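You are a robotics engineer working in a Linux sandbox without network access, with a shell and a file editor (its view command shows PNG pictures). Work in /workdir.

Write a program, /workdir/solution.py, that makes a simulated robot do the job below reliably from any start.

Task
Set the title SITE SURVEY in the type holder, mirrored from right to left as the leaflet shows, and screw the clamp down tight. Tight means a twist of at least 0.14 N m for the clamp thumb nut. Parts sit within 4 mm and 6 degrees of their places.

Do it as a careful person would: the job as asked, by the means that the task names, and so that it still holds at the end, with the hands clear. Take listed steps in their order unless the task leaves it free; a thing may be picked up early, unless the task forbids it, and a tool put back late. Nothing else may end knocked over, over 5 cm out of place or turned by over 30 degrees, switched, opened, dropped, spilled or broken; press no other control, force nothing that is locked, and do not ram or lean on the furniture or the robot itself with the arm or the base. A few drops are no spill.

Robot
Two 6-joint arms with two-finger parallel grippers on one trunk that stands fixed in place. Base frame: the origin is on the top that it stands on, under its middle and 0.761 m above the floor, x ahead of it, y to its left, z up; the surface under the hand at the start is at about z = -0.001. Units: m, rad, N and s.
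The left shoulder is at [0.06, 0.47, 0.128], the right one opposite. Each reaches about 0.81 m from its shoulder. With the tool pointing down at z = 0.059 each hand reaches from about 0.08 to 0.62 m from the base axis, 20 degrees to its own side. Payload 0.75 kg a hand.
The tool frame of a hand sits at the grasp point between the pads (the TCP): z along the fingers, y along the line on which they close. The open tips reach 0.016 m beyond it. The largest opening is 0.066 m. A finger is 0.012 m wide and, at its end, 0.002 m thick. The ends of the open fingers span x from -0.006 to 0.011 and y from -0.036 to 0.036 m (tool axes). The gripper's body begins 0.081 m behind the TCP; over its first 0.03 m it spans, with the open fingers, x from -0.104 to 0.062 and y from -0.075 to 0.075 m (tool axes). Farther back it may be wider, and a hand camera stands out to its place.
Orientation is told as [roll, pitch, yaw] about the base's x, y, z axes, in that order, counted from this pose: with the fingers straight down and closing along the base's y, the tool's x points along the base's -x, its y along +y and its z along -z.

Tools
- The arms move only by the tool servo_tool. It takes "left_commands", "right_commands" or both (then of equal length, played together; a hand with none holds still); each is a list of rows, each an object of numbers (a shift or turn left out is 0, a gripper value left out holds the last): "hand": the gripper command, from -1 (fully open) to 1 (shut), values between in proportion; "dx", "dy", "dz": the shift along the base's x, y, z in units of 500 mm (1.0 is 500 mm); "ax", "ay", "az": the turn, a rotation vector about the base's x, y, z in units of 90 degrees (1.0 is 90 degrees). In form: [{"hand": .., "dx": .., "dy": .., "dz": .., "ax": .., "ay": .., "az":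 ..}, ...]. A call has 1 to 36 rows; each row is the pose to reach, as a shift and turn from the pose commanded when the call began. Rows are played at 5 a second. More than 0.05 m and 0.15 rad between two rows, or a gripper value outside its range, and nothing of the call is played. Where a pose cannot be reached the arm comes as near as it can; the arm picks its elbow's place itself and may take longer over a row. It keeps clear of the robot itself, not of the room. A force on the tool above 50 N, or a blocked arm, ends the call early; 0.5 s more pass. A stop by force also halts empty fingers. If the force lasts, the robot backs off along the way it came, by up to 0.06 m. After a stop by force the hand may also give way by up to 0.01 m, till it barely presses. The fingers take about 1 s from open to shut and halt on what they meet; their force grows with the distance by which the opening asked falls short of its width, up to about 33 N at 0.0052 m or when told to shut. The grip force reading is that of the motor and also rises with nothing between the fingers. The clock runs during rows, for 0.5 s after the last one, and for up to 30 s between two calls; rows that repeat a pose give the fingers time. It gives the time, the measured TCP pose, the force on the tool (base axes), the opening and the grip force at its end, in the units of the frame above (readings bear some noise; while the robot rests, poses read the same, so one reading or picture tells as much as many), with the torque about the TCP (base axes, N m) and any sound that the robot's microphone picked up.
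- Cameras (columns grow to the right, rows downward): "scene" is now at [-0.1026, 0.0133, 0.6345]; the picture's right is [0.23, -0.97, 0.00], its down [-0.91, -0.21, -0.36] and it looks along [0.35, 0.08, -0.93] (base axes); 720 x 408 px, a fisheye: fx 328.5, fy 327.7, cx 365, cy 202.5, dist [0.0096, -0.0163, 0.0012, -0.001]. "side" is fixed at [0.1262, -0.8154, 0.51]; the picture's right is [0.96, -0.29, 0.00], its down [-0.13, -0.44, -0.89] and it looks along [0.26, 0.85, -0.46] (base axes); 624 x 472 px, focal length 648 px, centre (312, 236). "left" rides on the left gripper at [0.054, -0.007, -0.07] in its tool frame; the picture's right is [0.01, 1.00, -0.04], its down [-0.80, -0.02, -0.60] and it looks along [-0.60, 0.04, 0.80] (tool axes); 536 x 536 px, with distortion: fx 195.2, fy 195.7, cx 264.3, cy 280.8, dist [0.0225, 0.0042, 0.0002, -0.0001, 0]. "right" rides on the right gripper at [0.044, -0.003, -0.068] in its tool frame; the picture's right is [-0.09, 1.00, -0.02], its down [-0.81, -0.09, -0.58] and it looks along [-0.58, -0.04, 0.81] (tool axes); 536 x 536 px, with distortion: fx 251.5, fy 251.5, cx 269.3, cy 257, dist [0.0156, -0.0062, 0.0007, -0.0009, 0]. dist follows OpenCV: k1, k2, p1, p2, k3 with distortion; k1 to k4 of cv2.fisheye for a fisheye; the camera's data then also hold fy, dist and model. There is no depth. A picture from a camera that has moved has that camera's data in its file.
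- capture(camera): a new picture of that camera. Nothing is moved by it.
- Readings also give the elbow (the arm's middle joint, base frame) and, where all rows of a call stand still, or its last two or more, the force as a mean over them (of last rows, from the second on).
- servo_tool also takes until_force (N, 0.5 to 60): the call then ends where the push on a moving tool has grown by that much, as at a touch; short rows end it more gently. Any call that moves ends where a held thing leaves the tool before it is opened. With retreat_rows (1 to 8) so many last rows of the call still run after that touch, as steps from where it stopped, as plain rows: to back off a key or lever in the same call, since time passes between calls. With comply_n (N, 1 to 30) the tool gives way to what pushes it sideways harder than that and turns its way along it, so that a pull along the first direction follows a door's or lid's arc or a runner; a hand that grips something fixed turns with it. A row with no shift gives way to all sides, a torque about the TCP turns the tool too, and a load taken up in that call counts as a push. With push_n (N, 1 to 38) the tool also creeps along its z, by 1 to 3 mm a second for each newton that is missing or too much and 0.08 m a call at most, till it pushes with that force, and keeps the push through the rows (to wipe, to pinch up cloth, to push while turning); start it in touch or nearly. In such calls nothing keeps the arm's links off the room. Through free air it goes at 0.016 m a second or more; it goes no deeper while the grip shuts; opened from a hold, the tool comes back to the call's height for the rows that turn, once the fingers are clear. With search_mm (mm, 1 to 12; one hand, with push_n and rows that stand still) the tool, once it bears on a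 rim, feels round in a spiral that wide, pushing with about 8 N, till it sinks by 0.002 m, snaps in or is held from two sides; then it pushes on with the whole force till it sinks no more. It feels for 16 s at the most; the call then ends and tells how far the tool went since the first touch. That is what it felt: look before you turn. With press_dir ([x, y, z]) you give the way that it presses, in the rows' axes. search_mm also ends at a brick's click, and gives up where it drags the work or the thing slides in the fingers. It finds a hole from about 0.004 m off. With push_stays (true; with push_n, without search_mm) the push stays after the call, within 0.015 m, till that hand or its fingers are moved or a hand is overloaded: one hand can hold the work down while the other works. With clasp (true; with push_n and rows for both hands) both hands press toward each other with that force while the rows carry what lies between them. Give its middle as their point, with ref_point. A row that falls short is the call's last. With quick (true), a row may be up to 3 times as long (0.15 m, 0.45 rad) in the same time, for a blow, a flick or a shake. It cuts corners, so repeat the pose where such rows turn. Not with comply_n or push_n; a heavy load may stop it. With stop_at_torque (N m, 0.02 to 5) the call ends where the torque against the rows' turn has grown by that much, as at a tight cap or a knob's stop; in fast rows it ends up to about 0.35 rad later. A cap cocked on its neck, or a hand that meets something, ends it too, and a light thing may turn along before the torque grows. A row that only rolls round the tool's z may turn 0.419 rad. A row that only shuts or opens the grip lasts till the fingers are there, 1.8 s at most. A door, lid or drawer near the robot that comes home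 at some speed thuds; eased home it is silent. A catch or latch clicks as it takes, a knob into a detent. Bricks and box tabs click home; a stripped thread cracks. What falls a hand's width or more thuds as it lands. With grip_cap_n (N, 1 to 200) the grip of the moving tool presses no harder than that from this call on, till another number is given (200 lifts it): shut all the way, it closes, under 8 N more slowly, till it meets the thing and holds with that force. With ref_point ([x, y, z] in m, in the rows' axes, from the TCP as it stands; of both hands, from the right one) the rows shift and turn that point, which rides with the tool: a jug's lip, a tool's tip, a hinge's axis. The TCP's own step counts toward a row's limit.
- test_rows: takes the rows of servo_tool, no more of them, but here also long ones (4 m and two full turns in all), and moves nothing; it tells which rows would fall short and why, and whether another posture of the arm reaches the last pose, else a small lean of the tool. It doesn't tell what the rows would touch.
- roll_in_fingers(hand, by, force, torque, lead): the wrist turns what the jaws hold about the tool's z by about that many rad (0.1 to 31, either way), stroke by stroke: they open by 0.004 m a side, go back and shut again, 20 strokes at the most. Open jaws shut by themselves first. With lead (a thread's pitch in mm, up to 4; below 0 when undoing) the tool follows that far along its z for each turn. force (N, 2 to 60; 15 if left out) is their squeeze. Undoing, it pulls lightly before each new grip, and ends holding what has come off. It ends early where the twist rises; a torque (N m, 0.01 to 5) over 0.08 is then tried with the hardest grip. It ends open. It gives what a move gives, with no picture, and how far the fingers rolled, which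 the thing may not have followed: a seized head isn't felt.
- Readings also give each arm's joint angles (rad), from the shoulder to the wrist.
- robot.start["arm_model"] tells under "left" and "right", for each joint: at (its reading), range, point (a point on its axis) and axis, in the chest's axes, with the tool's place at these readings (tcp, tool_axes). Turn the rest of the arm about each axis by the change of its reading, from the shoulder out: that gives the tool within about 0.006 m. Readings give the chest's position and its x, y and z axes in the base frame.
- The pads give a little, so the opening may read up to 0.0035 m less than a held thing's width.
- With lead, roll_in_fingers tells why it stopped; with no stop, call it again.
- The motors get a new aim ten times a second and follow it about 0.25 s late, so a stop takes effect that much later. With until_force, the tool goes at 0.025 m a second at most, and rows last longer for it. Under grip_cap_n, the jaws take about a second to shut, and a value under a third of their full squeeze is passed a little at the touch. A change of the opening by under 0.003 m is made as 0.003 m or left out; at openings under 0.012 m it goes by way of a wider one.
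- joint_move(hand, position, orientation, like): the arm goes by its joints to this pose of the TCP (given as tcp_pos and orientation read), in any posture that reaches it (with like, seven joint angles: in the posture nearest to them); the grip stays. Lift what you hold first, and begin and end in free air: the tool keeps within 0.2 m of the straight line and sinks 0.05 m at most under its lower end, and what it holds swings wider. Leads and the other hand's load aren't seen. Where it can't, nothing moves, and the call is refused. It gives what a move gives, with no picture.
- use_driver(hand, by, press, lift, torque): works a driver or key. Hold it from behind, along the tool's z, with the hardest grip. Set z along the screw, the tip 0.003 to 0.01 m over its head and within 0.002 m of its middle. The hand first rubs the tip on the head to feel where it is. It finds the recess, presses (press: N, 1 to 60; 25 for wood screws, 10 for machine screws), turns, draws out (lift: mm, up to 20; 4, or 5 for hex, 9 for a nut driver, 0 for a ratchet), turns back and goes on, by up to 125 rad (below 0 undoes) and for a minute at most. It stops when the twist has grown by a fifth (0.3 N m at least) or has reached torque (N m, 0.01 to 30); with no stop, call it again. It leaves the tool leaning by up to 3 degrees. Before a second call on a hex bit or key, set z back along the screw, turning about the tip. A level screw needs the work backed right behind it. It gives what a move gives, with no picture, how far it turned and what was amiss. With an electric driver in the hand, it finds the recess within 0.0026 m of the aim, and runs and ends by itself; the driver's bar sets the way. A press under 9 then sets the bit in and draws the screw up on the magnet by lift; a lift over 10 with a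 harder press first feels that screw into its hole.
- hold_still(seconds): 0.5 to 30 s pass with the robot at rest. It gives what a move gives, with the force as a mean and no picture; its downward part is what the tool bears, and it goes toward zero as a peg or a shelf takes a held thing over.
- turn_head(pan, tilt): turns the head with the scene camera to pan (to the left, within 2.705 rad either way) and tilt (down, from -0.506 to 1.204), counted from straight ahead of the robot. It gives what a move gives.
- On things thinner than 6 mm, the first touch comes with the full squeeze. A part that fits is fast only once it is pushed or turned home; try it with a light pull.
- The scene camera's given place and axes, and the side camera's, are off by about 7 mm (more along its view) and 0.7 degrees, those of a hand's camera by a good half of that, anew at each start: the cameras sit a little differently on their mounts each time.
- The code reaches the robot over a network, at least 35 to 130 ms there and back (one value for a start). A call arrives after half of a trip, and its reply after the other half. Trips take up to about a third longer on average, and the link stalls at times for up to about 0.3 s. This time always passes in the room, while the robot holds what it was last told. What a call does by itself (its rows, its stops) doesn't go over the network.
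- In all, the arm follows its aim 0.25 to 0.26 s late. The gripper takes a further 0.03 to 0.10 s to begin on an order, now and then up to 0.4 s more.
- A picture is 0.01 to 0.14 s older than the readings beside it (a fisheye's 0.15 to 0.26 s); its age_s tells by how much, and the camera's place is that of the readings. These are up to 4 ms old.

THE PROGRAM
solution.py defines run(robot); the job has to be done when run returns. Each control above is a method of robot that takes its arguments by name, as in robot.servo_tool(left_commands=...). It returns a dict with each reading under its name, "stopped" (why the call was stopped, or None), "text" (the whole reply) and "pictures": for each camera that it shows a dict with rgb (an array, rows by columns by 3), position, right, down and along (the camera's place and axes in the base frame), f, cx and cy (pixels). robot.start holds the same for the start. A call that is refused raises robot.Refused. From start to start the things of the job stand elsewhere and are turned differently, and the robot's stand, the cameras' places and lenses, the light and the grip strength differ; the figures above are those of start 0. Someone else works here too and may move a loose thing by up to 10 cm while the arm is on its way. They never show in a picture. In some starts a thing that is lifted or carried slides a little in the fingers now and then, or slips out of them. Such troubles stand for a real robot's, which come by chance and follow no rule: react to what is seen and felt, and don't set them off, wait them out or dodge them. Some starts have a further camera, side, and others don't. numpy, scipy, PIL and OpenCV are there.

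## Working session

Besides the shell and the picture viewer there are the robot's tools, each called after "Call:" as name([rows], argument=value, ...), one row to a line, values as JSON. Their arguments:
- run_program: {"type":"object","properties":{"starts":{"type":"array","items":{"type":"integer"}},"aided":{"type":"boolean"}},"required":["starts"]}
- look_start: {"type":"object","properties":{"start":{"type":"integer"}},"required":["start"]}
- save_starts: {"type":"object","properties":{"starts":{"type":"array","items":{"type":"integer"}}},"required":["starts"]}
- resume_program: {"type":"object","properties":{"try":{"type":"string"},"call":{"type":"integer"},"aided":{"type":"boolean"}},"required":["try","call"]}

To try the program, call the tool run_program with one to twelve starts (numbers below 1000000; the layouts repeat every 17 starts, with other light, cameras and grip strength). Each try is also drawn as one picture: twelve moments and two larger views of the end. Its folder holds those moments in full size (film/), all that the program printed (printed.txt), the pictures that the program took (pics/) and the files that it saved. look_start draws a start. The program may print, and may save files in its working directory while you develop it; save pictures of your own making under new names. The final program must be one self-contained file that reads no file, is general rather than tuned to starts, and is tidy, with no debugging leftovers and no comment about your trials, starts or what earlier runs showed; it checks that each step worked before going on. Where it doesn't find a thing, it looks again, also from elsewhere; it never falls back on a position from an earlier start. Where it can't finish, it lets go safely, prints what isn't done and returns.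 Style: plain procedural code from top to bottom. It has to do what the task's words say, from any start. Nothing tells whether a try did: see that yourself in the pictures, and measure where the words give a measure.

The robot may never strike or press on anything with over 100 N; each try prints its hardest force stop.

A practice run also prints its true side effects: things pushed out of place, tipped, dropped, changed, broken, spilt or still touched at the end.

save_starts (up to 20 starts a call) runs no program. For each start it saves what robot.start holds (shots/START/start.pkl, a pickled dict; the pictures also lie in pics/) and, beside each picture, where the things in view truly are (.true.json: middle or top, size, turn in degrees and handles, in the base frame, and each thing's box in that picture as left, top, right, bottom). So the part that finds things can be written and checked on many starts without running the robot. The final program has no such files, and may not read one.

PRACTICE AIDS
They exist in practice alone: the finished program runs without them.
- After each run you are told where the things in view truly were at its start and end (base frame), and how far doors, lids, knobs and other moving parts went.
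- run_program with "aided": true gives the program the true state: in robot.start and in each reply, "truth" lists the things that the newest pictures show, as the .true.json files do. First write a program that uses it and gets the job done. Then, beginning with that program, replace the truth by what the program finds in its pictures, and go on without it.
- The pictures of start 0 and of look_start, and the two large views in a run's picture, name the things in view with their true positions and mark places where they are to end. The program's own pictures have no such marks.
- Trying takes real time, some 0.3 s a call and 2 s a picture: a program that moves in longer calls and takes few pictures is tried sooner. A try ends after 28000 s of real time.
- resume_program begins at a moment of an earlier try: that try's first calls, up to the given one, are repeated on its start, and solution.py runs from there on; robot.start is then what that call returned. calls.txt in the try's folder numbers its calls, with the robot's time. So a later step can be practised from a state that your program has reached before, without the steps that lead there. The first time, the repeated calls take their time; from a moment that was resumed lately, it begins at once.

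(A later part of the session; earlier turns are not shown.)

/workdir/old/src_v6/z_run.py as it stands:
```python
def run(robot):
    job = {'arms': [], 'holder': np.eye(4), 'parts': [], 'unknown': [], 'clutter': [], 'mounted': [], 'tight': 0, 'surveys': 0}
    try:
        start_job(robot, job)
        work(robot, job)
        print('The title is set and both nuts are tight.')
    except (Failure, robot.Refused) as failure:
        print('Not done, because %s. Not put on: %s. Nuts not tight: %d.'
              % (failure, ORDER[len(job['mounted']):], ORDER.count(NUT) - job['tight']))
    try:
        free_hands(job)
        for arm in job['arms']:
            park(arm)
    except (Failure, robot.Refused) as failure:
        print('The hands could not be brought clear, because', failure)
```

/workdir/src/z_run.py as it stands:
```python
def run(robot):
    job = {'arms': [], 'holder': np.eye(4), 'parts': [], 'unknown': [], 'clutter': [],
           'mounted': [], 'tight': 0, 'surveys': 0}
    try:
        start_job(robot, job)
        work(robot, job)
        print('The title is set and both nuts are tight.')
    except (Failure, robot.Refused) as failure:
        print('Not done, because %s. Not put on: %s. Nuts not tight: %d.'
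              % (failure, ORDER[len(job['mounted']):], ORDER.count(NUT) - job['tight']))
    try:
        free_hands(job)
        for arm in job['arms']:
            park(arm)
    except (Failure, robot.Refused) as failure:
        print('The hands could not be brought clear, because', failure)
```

Call:
resume_program(try="037_start112", call=506)

```text
start 112: the program ran to its end; ended at 790 s after 79 calls; force stops 0; side effects: none; picture: runs/043_start112/film.png
truly, at the start (base frame, m): brass s letter middle [0.435, -0.09, 0.01], turned 118.0 degrees; brass i letter middle [0.198, 0.066, 0.004], turned -71.0 degrees; brass t letter middle [0.309, 0.364, 0.01], turned 65.0 degrees; brass e letter middle [0.28, -0.031, 0.01], turned 84.0 degrees; word spacer middle [0.253, 0.401, 0.008], turned 70.0 degrees; brass s letter middle [0.508, -0.188, 0.01], turned 42.0 degrees; brass u letter middle [0.292, 0.236, 0.01], turned 154.0 degrees; brass r letter middle [0.205, -0.122, 0.004], turned 66.0 degrees; brass v letter middle [0.444, 0.226, 0.01], turned 119.0 degrees; brass e letter middle [0.477, -0.019, 0.01], turned 91.0 degrees; brass y letter middle [0.338, 0.313, 0.01], turned 137.0 degrees; type clamp bar middle [0.281, 0.1, 0.008], turned 80.0 degrees; clamp thumb nut middle [0.241, 0.11, 0.008], turned -160.0 degrees; clamp thumb nut middle [0.514, -0.048, 0.008], turned 126.0 degrees; brass l letter middle [0.349, -0.174, 0.01], turned -89.0 degrees; brass a letter middle [0.481, -0.065, 0.01], turned -89.0 degrees
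truly, at the end (base frame, m): brass s letter middle [0.397, 0.082, 0.02], turned -89.0 degrees; brass i letter middle [0.398, 0.032, 0.02], turned 91.0 degrees; brass t letter middle [0.398, 0.044, 0.02], turned -89.0 degrees; brass e letter middle [0.397, 0.058, 0.02], turned -89.0 degrees; word spacer middle [0.397, 0.07, 0.018], turned 91.0 degrees; brass s letter middle [0.398, 0.02, 0.02], turned 91.0 degrees; brass u letter middle [0.397, 0.097, 0.02], turned -89.0 degrees; brass r letter middle [0.396, 0.113, 0.02], turned -89.0 degrees; brass v letter middle [0.396, 0.13, 0.02], turned -89.0 degrees; brass e letter middle [0.396, 0.145, 0.02], turned -89.0 degrees; brass y letter middle [0.395, 0.16, 0.02], turned -89.0 degrees; type clamp bar middle [0.371, 0.091, 0.012], turned -89.0 degrees; clamp thumb nut middle [0.368, 0.142, 0.026], turned -146.0 degrees; clamp thumb nut middle [0.37, 0.042, 0.032], turned -12.0 degrees; cover letter middle [0.344, -0.465, -0.006], its own corners [[0.239, -0.607, -0.006], [0.454, -0.603, -0.006], [0.449, -0.324, -0.006], [0.233, -0.328, -0.007]], 100% lying open; summary sheet middle [0.343, -0.465, -0.007], its own corners [[0.24, -0.608, -0.007], [0.456, -0.6, -0.006], [0.445, -0.321, -0.007], [0.23, -0.329, -0.007]], 100% lying open
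truly, parts that move: appendix page stack edge turns from 0 (shut) to 40 (open) degrees: 0 at the start, 0 to 0 on the way, 0 at the end; appendix page stack middle turns from 0 (shut) to 40 (open) degrees: -0 at the start, -0 to -0 on the way, -0 at the end
Not done: TEST OK 14 1
```

```bash
cd /workdir && W=130 ./lg 43 112 "lower\|SET\|MISHAP"
```

```text
[25 764] lower -0.552 [0.6 0.5 0.6 0.5 -0.4 0.1] [5.1, 7.9, 1.5] [0 0 0.]
[25 765] lower 0.068 [1.2 0.5 -0.1 0.7 -0.6 -0.1] [7.8, 14.9, 5.1] [0 0 0.]
[25 766] lower 0.174 [1.2 0.5 -0.2 0.7 -0.6 0.3] [-1.9, -3.3, 4.9] [0 0 0.]
[25 766] lower 0.604 [-1 -0.5 -0.6 0.5 -0.1 0.] [-2.4, -6.1, -0.5] [-1.09 -1.03 0.]
[25 768] lower 3.399 [-0.1 -0.1 -3.4 0.4 -0.5 -0.] [-1.0, 0.1, 2.9] [0.7 -1.33 0.]
[25 768] lower 4.439 [-0.3 -0.4 -4.4 0.3 -0.5 -0.1] [-4.5, -7.8, 3.2] [0 0 0.]
[28 783] SET 'nut' 0.895 [-0.2 -0.1 5.9 0 -0.1 -0.] False 
```

```bash
cd /workdir && python3 final.py && awk 'length>120' solution.py | wc -l && wc -l solution.py && grep -n -i -E "debug|open\(|imwrite|np\.save|pickle|truth" solution.py | head
```

```text
1898 lines; over 125: []
0
1898 solution.py
```

```bash
cd /workdir && sed -n 1,480p solution.py
```

```text
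"""Sets the title SITE SURVEY in the type holder and screws the clamp down.

Lengths are millimetres and poses are 4 x 4 matrices. The work is laid out in the frame of the
mat: x away from the robot, y to its left, z up, scaled so that a grid square is 20 wide. The
grid tells where a hand camera truly is, and each picture refines the calibration of its arm.
"""
import functools
import itertools

import cv2
import numpy as np
from numpy.lib.stride_tricks import sliding_window_view
from scipy.spatial.transform import Rotation

# The robot.
SHOULDER = np.array([60.0, 470.0, 128.0])
UPPER_ARM, FOREARM, HAND, CRANK = np.hypot(60, 300), 300.0, 200.0, np.arctan2(60, 300)
JOINT_LOW = np.array([-1.0, -1.3, 0.42, -1.5, 0.35, -2.95])
JOINT_HIGH = np.array([2.0, 1.15, 2.66, 1.5, 2.13, 2.95])
JOINT_SCATTER = np.array([2.0, 3.0, 4.0, 2.2, 3.7, 2.5]) / 1000
# Lag of each joint behind its command: constant, by load, by direction, by both. Learnt on the way.
USUAL_LAG = np.array([[0, 0, 6, 0], [0, -18, 0, 11], [0, -11, 7, 0], [0, 0, 2, 0], [0, 0, 1, 0], [0, 0, 6, 0]]) / 1000
LAG_SPREAD = np.array([[2, 0, 3, 0], [3, 4, 2, 3], [3, 3, 3, 0], [3, 0, 2, 0], [3, 8, 1, 0], [2, 0, 3, 0]]) / 1000
TOOL_DOWN = np.diag([-1.0, 1.0, -1.0])
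FULL_GAP = 66.0
MAST = np.array([37.0, 0.0])
# Points on the fingers' rail, the hand's camera and the bracket opposite it.
HAND_HULL = np.array([(x, y, z)
                      for x, z, half in ((-25, -73, 75), (22, -73, 75), (52, -71, 12), (63, -84, 12),
                                         (-114, -125, 28), (-104, -103, 28), (-85, -110, 28), (-65, -118, 28))
                      for y in np.linspace(-half, half, 2 + half // 8)])

# The mat.
PITCH = 20.0
MAT_X, MAT_Y, MAT_THICKNESS = (-170.0, 170.0), (-400.0, 400.0), 6.0
EX, EY, EZ = np.eye(3)
HALF_TURN = np.diag([-1.0, -1, 1, 1])


class Failure(Exception):
    """A step could not be done."""


class Mishap(Failure):
    """A step went wrong, but may be tried again."""


# ---------------------------------------------------------------- geometry

def turn(vector):
    return cv2.Rodrigues(np.asarray(vector, float))[0]


def turn_vector(matrix):
    return Rotation.from_matrix(matrix[:3, :3]).as_rotvec()


def pose(position=(0, 0, 0), axes=np.eye(3)):
    result = np.eye(4)
    result[:3, :3], result[:3, 3] = axes, position
    return result


def inverse(frame):
    return pose(-frame[:3, :3].T @ frame[:3, 3], frame[:3, :3].T)


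def apply(frame, points):
    return np.asarray(points, float) @ frame[:3, :3].T + frame[:3, 3]


def shifted(frame, shift):
    return pose(frame[:3, 3] + shift, frame[:3, :3])


def unit(vectors):
    return vectors / (np.linalg.norm(vectors, axis=-1, keepdims=True) + 1e-12)


def tilt_of(frame):
    return np.arccos(np.clip(frame[2, 2], -1, 1))


# ---------------------------------------------------------------- arm model

def shoulder_of(arm):
    return SHOULDER * [1, arm['side'], 1]


def forward(arm, q):
    """Tool pose in the base frame at the joint angles q."""
    way = -arm['side'] * EZ
    swing = turn(q[0] * way)
    fore = swing @ turn((q[1] + q[2]) * EY)
    wrist = shoulder_of(arm) + UPPER_ARM * swing @ turn((q[1] + CRANK) * EY)[:, 2] + FOREARM * fore[:, 2]
    axes = fore @ turn(q[3] * way) @ turn(q[4] * EY) @ turn(q[5] * way)
    return pose(wrist + HAND * axes[:, 2], axes)


def backward(arm, tool):
    """Joint angles for a tool pose in the base frame; the elbow is straight if it is too far."""
    wrist = tool[:3, 3] - HAND * tool[:3, 2] - shoulder_of(arm)
    bend = np.arccos(np.clip((wrist @ wrist - UPPER_ARM ** 2 - FOREARM ** 2) / (2 * UPPER_ARM * FOREARM), -1, 1))
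    swing = np.arctan2(wrist[1], wrist[0])
    upper = (np.arctan2(np.hypot(wrist[0], wrist[1]), wrist[2])
             - np.arctan2(FOREARM * np.sin(bend), UPPER_ARM + FOREARM * np.cos(bend)))
    rest = (turn(swing * EZ) @ turn((upper + bend) * EY)).T @ tool[:3, :3]
    way = -arm['side']
    return np.array([way * swing, upper - CRANK, bend + CRANK, way * np.arctan2(rest[1, 2], rest[0, 2]),
                     tilt_of(rest), way * np.arctan2(rest[2, 1], -rest[2, 0])])


# A calibration holds the mat's origin, yaw and scale, the joints' offsets and sag, and the
# error of the camera's mount.
ORIGIN, YAW, SCALE, OFFSETS, SAG, MOUNT_SHIFT, MOUNT_TURN = (
    slice(0, 3), 3, 4, slice(5, 11), slice(11, 14), slice(14, 17), slice(17, 20))
CALIBRATION_SPREAD = np.r_[30, 30, 12, 0.06, 0.04, 0.005, 0.01, 0.01, 0.04, 0.07, 0.04,
                           [0.005] * 3, [5] * 3, [0.008] * 3]
MAT_SLIDE = np.r_[1, 1, 0, 0.004, np.zeros(16)]


def joint_errors(q, cal):
    levers = np.sin([q[1] + CRANK, q[1] + q[2], q[1] + q[2] + q[4]]) * cal[SAG]
    return cal[OFFSETS] + [0, levers[0], levers[1], 0, levers[2], 0]


def base_to_mat(frame, cal):
    axes = turn(-cal[YAW] * EZ)
    return pose(axes @ (frame[:3, 3] - cal[ORIGIN]) / cal[SCALE], axes @ frame[:3, :3])


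def tool_pose(arm, q=None):
    """Where the tool truly is on the mat when its joints read q."""
    q = arm['q'] if q is None else q
    return base_to_mat(forward(arm, q + joint_errors(q, arm['cal'])), arm['cal'])


def mount_of(arm, cal):
    return pose(arm['mount'][:3, 3] + cal[MOUNT_SHIFT], turn(cal[MOUNT_TURN]) @ arm['mount'][:3, :3])


def camera_pose(arm, q, cal):
    return base_to_mat(forward(arm, q + joint_errors(q, cal)) @ mount_of(arm, cal), cal)


def joints_for(arm, tool):
    """The joint readings at which the tool truly has this pose on the mat."""
    cal = arm['cal']
    axes = turn(cal[YAW] * EZ)
    q = backward(arm, pose(cal[ORIGIN] + cal[SCALE] * axes @ tool[:3, 3], axes @ tool[:3, :3]))
    return q - joint_errors(q, cal)


def joint_margin(arm, tool):
    """How far the nearest joint stays from its limit; below zero the pose is out of reach."""
    q = joints_for(arm, tool)
    return min((q - JOINT_LOW).min(), (JOINT_HIGH - q).min())


def mast_distance(arm, tool):
    """How far the hand and the arm stay from the mast that carries the head."""
    hand = forward(arm, joints_for(arm, tool))
    points = np.vstack([apply(hand, HAND_HULL), np.linspace(shoulder_of(arm), apply(hand, -HAND * EZ), 20)])
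    return np.linalg.norm(points[:, :2] - MAST, axis=1).min()


def within_reach(arm, tool):
    """The tool pose, leaned as far as the arm's length and the mast ask."""
    outward = unit((tool[:3, 3] - base_to_mat(pose(shoulder_of(arm)), arm['cal'])[:3, 3]) * [1, 1, 0])
    for _ in range(40):
        too_far = joints_for(arm, tool)[2] < JOINT_LOW[2]
        if not too_far and mast_distance(arm, tool) > 30:
            break
        tool = pose(tool[:3, 3], turn(0.02 * np.cross(outward if too_far else -EX, EZ)) @ tool[:3, :3])
    return tool


def refine_calibration(arm, misfit, limit=25, drift=0):
    """One step of an iterated Kalman filter; misfit(cal) gives errors in units of their noise, and
    the mat may have slid by `drift`. Errors with a mean square over the limit are not believed."""
    prior, cal, cov = arm['cal'], arm['cal'], arm['cal_cov'] + np.diag((drift * MAT_SLIDE) ** 2)
    for _ in range(3):
        error = misfit(cal)
        steps = np.diag(CALIBRATION_SPREAD * 1e-3)
        slope = np.array([(misfit(cal + step) - error) / step.sum() for step in steps]).T
        spread = slope @ cov @ slope.T + np.eye(len(error))
        gain = cov @ slope.T @ np.linalg.inv(spread)
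        surprise = error + slope @ (prior - cal)
        cal = prior - gain @ surprise
    if surprise @ np.linalg.solve(spread, surprise) > limit * len(error):
        return False
    keep = np.eye(len(cal)) - gain @ slope
    arm['cal'], arm['cal_cov'] = cal, keep @ cov @ keep.T + gain @ gain.T
    return True


# ---------------------------------------------------------------- moving

def note(arm, reply):
    """Takes this arm's readings from a reply."""
    name = arm['name']
    axes = Rotation.from_euler('xyz', reply[name + '_orientation']).as_matrix() @ TOOL_DOWN
    arm['q'] = backward(arm, pose(1000 * np.array(reply[name + '_tcp_pos']), axes))
    arm['gap'] = 1000 * reply[name + '_finger_gap']
    arm['reply'] = reply
    return reply


def joint_move(arm, q):
    """Moves by the joints, after which the commanded pose is known exactly."""
    tool = forward(arm, q)
    angles = Rotation.from_matrix(tool[:3, :3] @ TOOL_DOWN).as_euler('xyz')
    reply = arm['robot'].joint_move(hand=arm['name'], position=(tool[:3, 3] / 1000).tolist(),
                                    orientation=angles.tolist(), like=np.insert(q, 2, 0).tolist())
    arm['aim'] = q
    note(arm, reply)


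def play(arm, aims, gap=None, **options):
    """Plays commanded joint angles as rows."""
    stations, aims = [arm['aim']] + list(aims), []
    for before, after in zip(stations, stations[1:]):
        step = inverse(forward(arm, before)) @ forward(arm, after)
        angle = max(np.linalg.norm(turn_vector(step)), abs(after[5] - before[5]))
        parts = int(max(np.linalg.norm(step[:3, 3]) / 48, angle / (0.44 if options.get('quick') else 0.146))) + 1
        aims += [before + (after - before) * (i + 1) / parts for i in range(parts)]
    for first in range(0, len(aims), 36):
        start, rows = forward(arm, arm['aim']), []
        for q in aims[first:first + 36]:
            tool = forward(arm, q)
            values = np.r_[(tool[:3, 3] - start[:3, 3]) / 500, turn_vector(tool @ inverse(start)) / (np.pi / 2)]
            rows.append(dict(zip(('dx', 'dy', 'dz', 'ax', 'ay', 'az'), values.tolist())))
            if gap is not None:
                rows[-1]['hand'] = float(np.clip(1 - 2 * gap / FULL_GAP, -1, 1))
        reply = arm['robot'].servo_tool(**{arm['name'] + '_commands': rows}, **options)
        arm['aim'] = q
        note(arm, reply)
        if reply['stopped'] or 'out of reach' in reply['text']:
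            arm['aim'] = arm['q']
            raise Mishap('the %s arm was stopped: %s' % (arm['name'], reply['stopped'] or 'out of reach'))


def path(arm, start, goal, speed):
    """Joint angles along a straight line of the tool between two postures."""
    a, b = tool_pose(arm, start), tool_pose(arm, goal)
    swing = np.linalg.norm(a[:3, 2] - b[:3, 2]) + abs(goal[5] - start[5]) + 0.5 * abs(goal[0] - start[0])
    count = int(np.ceil(max(np.linalg.norm(b[:3, 3] - a[:3, 3]) / speed, swing / 0.13, 1)))
    result = []
    for share in np.arange(1, count) / count:
        rough = tool_pose(arm, start + share * (goal - start))
        blend = a + share * (b - a)
        axes = turn(np.cross(rough[:3, 2], unit(blend[:3, 2]))) @ rough[:3, :3]
        q = joints_for(arm, within_reach(arm, pose(blend[:3, 3], axes)))
        q[5] = start[5] + share * (goal[5] - start[5])
        result.append(q)
    return result + [goal]


def friction_terms(q, ways):
    """For each joint, the terms on which its lag behind the command depends: load and direction."""
    fore = np.sin(q[1] + q[2])
    load = np.array([0, 0.6 * (np.sin(q[1] + CRANK) + fore), fore, 0, np.sin(q[1] + q[2] + q[4]), 0])
    return np.c_[np.ones(6), load, ways, ways * load]


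def aim_for(arm, q, ways):
    """The command under which joints moving these ways come to rest at q."""
    return q + (friction_terms(q, ways) * arm['lag']).sum(1)


def learn_friction(arm, ways, distance):
    """Updates the estimate of the joints' lag after a move through free air."""
    terms = friction_terms(arm['q'], ways)
    arm['lag_cov'][:, 0, 0] += (0.0004 + 0.00001 * min(distance, 100)) ** 2
    for joint in np.flatnonzero(np.abs(ways) > 0.9):
        cov, term = arm['lag_cov'][joint], terms[joint]
        gain = cov @ term / (term @ cov @ term + JOINT_SCATTER[joint] ** 2)
        error = arm['aim'][joint] - arm['q'][joint] - term @ arm['lag'][joint]
        arm['lag'][joint] += gain * np.clip(error, -0.015, 0.015)
        cov -= np.outer(gain, term @ cov)


def go(arm, *tools, speed=35, gap=None, free=True):
    """Moves the tool in straight lines, by `speed` per row; `free` says that nothing will be touched."""
    distance = np.linalg.norm(tools[-1][:3, 3] - tool_pose(arm)[:3, 3])
    stations = [arm['q']]
    for tool in tools:
        goal = joints_for(arm, within_reach(arm, tool))
        stations += path(arm, stations[-1], goal, speed)
    ways = [np.clip((after - before) / 0.002, -1, 1) for before, after in zip(stations, stations[1:])]
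    aims = [aim_for(arm, q, way) for q, way in zip(stations[1:], ways)]
    if np.abs(goal - stations[-2]).max() > 0.04:
        aims[-1:] = [aims[-1] + share * (stations[-2] - goal) for share in (0.3, 0.06, 0)]
    play(arm, aims, gap)
    if free:
        learn_friction(arm, ways[-1], distance)


def offset(frame, goal):
    """The shift and the turn that bring a frame to the goal."""
    return np.r_[goal[:3, 3] - frame[:3, 3], turn_vector(goal @ inverse(frame))]


def nudge(arm, tool, free=True, gap=None):
    """One small move toward a pose. Sticky joints that are near enough are left at rest."""
    now, weights = tool_pose(arm), np.r_[1, 1, 1, 60, 60, 100]
    slope = np.array([weights * offset(now, tool_pose(arm, arm['q'] + step)) for step in 1e-4 * np.eye(6)]).T / 1e-4
    wanted = slope @ (joints_for(arm, tool) - arm['q'])
    choices = []
    for swing, upper, fore, roll in np.ndindex(2, 2, 2, 2):
        moving = np.array([swing, upper, fore, 1, 1, roll])
        change = moving * np.linalg.lstsq(slope * moving, wanted, rcond=None)[0]
        choices.append((np.sum((slope @ change - wanted) ** 2) + np.sum((slope * moving * JOINT_SCATTER) ** 2) / 4,
                        change))
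    change = min(choices, key=lambda choice: choice[0])[1]
    play(arm, [aim_for(arm, arm['q'] + change, np.sign(change))], gap)
    if free:
        learn_friction(arm, np.sign(change), 0)


def settle(arm, tool, tolerance=(1.0, 1.0, 1.0), tries=8):
    """Corrects the tool in free air till it is within the tolerance along each axis of the mat."""
    for _ in range(tries):
        error = offset(tool_pose(arm), tool)
        if (np.abs(error) < np.r_[tolerance, 0.02, 0.02, 0.012]).all():
            return True
        nudge(arm, tool)
    return False


def relax(arm, gap=None, **options):
    """Commands the pose that the hand has, so that it presses on nothing."""
    play(arm, [aim_for(arm, arm['q'], np.zeros(6))], gap, **options)


# ---------------------------------------------------------------- cameras

def lens_of(picture):
    fx, fy = picture['f'], picture.get('fy', picture['f'])
    matrix = np.array([[fx, 0, picture['cx']], [0, fy, picture['cy']], [0, 0, 1]])
    return matrix, np.array(picture.get('dist', np.zeros(5)), float)


def stated_camera(picture):
    axes = np.array([picture['right'], picture['down'], picture['along']]).T
    return pose(1000 * np.array(picture['position']), Rotation.from_matrix(axes).as_matrix())


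def rays_of(view, pixels):
    """Directions, in the camera's axes, in which these pixels look."""
    flat = cv2.undistortPoints(np.asarray(pixels, float).reshape(-1, 1, 2), *view['lens']).reshape(-1, 2)
    return np.c_[flat, np.ones(len(flat))]


def project(view, points, camera=None):
    """Pixels at which points on the mat appear."""
    matrix, (k1, k2, p1, p2, k3) = view['lens']
    local = apply(inverse(view['camera'] if camera is None else camera), points)
    depth = np.maximum(local[..., 2], 1e-3)
    x, y = np.clip(local[..., 0] / depth, -9, 9), np.clip(local[..., 1] / depth, -9, 9)
    r2 = np.minimum(x * x + y * y, 4.5)
    radial = 1 + r2 * (k1 + r2 * (k2 + r2 * k3))
    u = x * radial + 2 * p1 * x * y + p2 * (r2 + 2 * x * x)
    v = y * radial + 2 * p2 * x * y + p1 * (r2 + 2 * y * y)
    return np.stack([matrix[0, 0] * u + matrix[0, 2], matrix[1, 1] * v + matrix[1, 2]], -1)


def on_level(view, pixels, height):
    """Points at this height over the mat that these pixels show."""
    rays = rays_of(view, pixels) @ view['camera'][:3, :3].T
    eye = view['camera'][:3, 3]
    return eye + rays * ((height - eye[2]) / np.minimum(rays[:, 2:], -1e-3))


def sample(image, pixels):
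    """Image values at pixels given in an array of any shape; zero outside the image."""
    flat = pixels.reshape(-1, pixels.shape[-2], 2).astype(np.float32)
    values = cv2.remap(image, flat[..., 0], flat[..., 1], cv2.INTER_LINEAR)
    return values.reshape(pixels.shape[:-1] + image.shape[2:]).astype(np.float32)


def blur(image, sigma):
    return cv2.GaussianBlur(np.asarray(image, np.float32), (0, 0), sigma)


def grow(mask, size):
    return cv2.dilate(mask.astype(np.uint8), np.ones((size, size), np.uint8)) > 0


def blueness(rgb):
    smooth = blur(rgb, 1.5)
    return np.where(smooth[..., 2] > 40, (smooth[..., 2] - smooth[..., 0]) / (smooth[..., 2] + 25), -1)


def mat_blueness(rgb):
    """The least blueness that counts as mat for a camera, from a picture that shows much of the mat."""
    return np.percentile(blueness(rgb), 96) - 0.13


def grid_marks(view):
    """Pixels on the mat's grid lines, and the lines' directions there."""
    inside = ~grow(~view['mat'], 11)
    inside[:5] = inside[-5:] = inside[:, :5] = inside[:, -5:] = False
    if inside.sum() < 2000:
        return np.zeros((0, 2)), np.zeros((0, 2))
    grey = np.log(blur(view['rgb'] @ [0.4, 0.4, 0.2], 1.6) + 15)
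    gx, gy = cv2.Sobel(grey, -1, 1, 0) / 8, cv2.Sobel(grey, -1, 0, 1) / 8
    xx, yy, xy = (cv2.Sobel(grey, -1, *order) / 4 for order in ((2, 0), (0, 2), (1, 1)))
    double = np.arctan2(-2 * xy, yy - xx)
    weight = inside * np.maximum(np.hypot((xx - yy) / 2, xy) - (xx + yy) / 2, 0) ** 2
    across = np.arctan2(blur(weight * np.sin(double), 3), blur(weight * np.cos(double), 3)) / 2
    nx, ny = np.cos(across), np.sin(across)
    ridge = -(xx * nx * nx + 2 * xy * nx * ny + yy * ny * ny)
    offset = (gx * nx + gy * ny) / np.maximum(ridge, 1e-6)
    on = inside & (np.abs(offset) < 0.55) & (ridge > max(0.003, np.percentile(ridge[inside], 85)))
    v, u = np.nonzero(on)
    return np.c_[u + (offset * nx)[on], v + (offset * ny)[on]], np.c_[-ny[on], nx[on]]


def camera_from_grid(view):
    """The camera's pose from the grid, nearest to the expected one, with its covariance; or None."""
    pixels, along = grid_marks(view)
    if len(pixels) < 400:
        return None
    rays = rays_of(view, pixels)
    normals, rays = unit(np.cross(rays, rays_of(view, pixels + along))), unit(rays)
    eye, axes = view['camera'][:3, 3], view['camera'][:3, :3]

    # The directions of the lines give the camera's axes.
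    each = np.arange(len(rays))
    for tolerance in (0.25, 0.2, 0.15, 0.1, 0.07, 0.05, 0.05, 0.04, 0.04):
        normal, ray = normals @ axes.T, rays @ axes.T
        sine = np.sqrt(1.001 - ray[:, :2] ** 2)
        way = np.argmin(np.abs(normal[:, :2]) / sine, 1)
        error = (normal[:, :2] / sine)[each, way]
        slope = np.cross(normal, np.eye(3)[way]) / sine[each, way][:, None]
        axes = turn(robust_step(slope, error, tolerance)[0]) @ axes
    good = (np.abs(error) < 0.15) & (ray[:, 2] < -0.3)
    rays, way, each = rays[good], 1 - way[good], np.arange(good.sum())
    if min((way == 0).sum(), (way == 1).sum()) < 100:
        return None

    # Their spacing gives its height, and their phase its place within a square.
    ray = rays @ axes.T
    run = -ray[each, way] / ray[:, 2]
    heights = eye[2] * np.exp(np.linspace(-0.2, 0.2, 101))
    waves = np.exp(2j * np.pi * np.outer(heights, run) / PITCH) / (1 + run * run) @ np.eye(2)[way]
    best = np.argmax(np.abs(waves).sum(1))
    phase = -np.angle(waves[best]) / (2 * np.pi) * PITCH
    eye = np.r_[phase + PITCH * np.round((eye[:2] - phase) / PITCH), heights[best]]

    for tolerance in (4, 3, 2, 1.5, 1, 1, 0.7, 0.7):
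        ray = rays @ axes.T
        run = -ray[each, way] / ray[:, 2]
        pull = -eye[2] / ray[:, 2:] * np.c_[np.eye(2)[way], run]
        pixels_per_mm = view['lens'][0][0, 0] / rays[:, 2] / np.linalg.norm((pull @ axes)[:, :2], axis=1)
        error = ((eye[way] + eye[2] * run + PITCH / 2) % PITCH - PITCH / 2) * pixels_per_mm
        slope = np.c_[np.eye(2)[way], run, np.cross(ray, pull)] * pixels_per_mm[:, None]
        step, cov = robust_step(slope, error, tolerance)
        eye, axes = eye + step[:3], turn(step[3:]) @ axes
    if min(np.mean(np.abs(error[way == k]) < 1) for k in (0, 1)) < 0.6:
        return None
    eye[:2] -= PITCH * np.round((eye[:2] - view['camera'][:2, 3]) / PITCH)
    return pose(eye, axes), cov


def robust_step(slope, error, tolerance, stiffness=1e-6):
    """A Gauss-Newton step that pays little heed to errors beyond the tolerance, and its covariance."""
    weight = 1 / (1 + (error / tolerance) ** 2) ** 2
    cov = np.linalg.inv(slope.T @ (slope * weight[:, None]) + stiffness * np.eye(slope.shape[1]))
    return -cov @ slope.T @ (weight * error), cov


def look(arm):
    """Takes a picture with the arm's camera, finds where it was taken and learns from that."""
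    picture = arm['robot'].capture(camera=arm['name'])['pictures'][arm['name']]
    q = backward(arm, stated_camera(picture) @ inverse(arm['mount']))
    view = {'rgb': np.asarray(picture['rgb'], np.uint8), 'lens': lens_of(picture),
            'camera': camera_pose(arm, q, arm['cal']), 'gap': arm['gap']}
    view['mat'] = blueness(view['rgb']) > arm.setdefault('mat_blueness', mat_blueness(view['rgb']))
```

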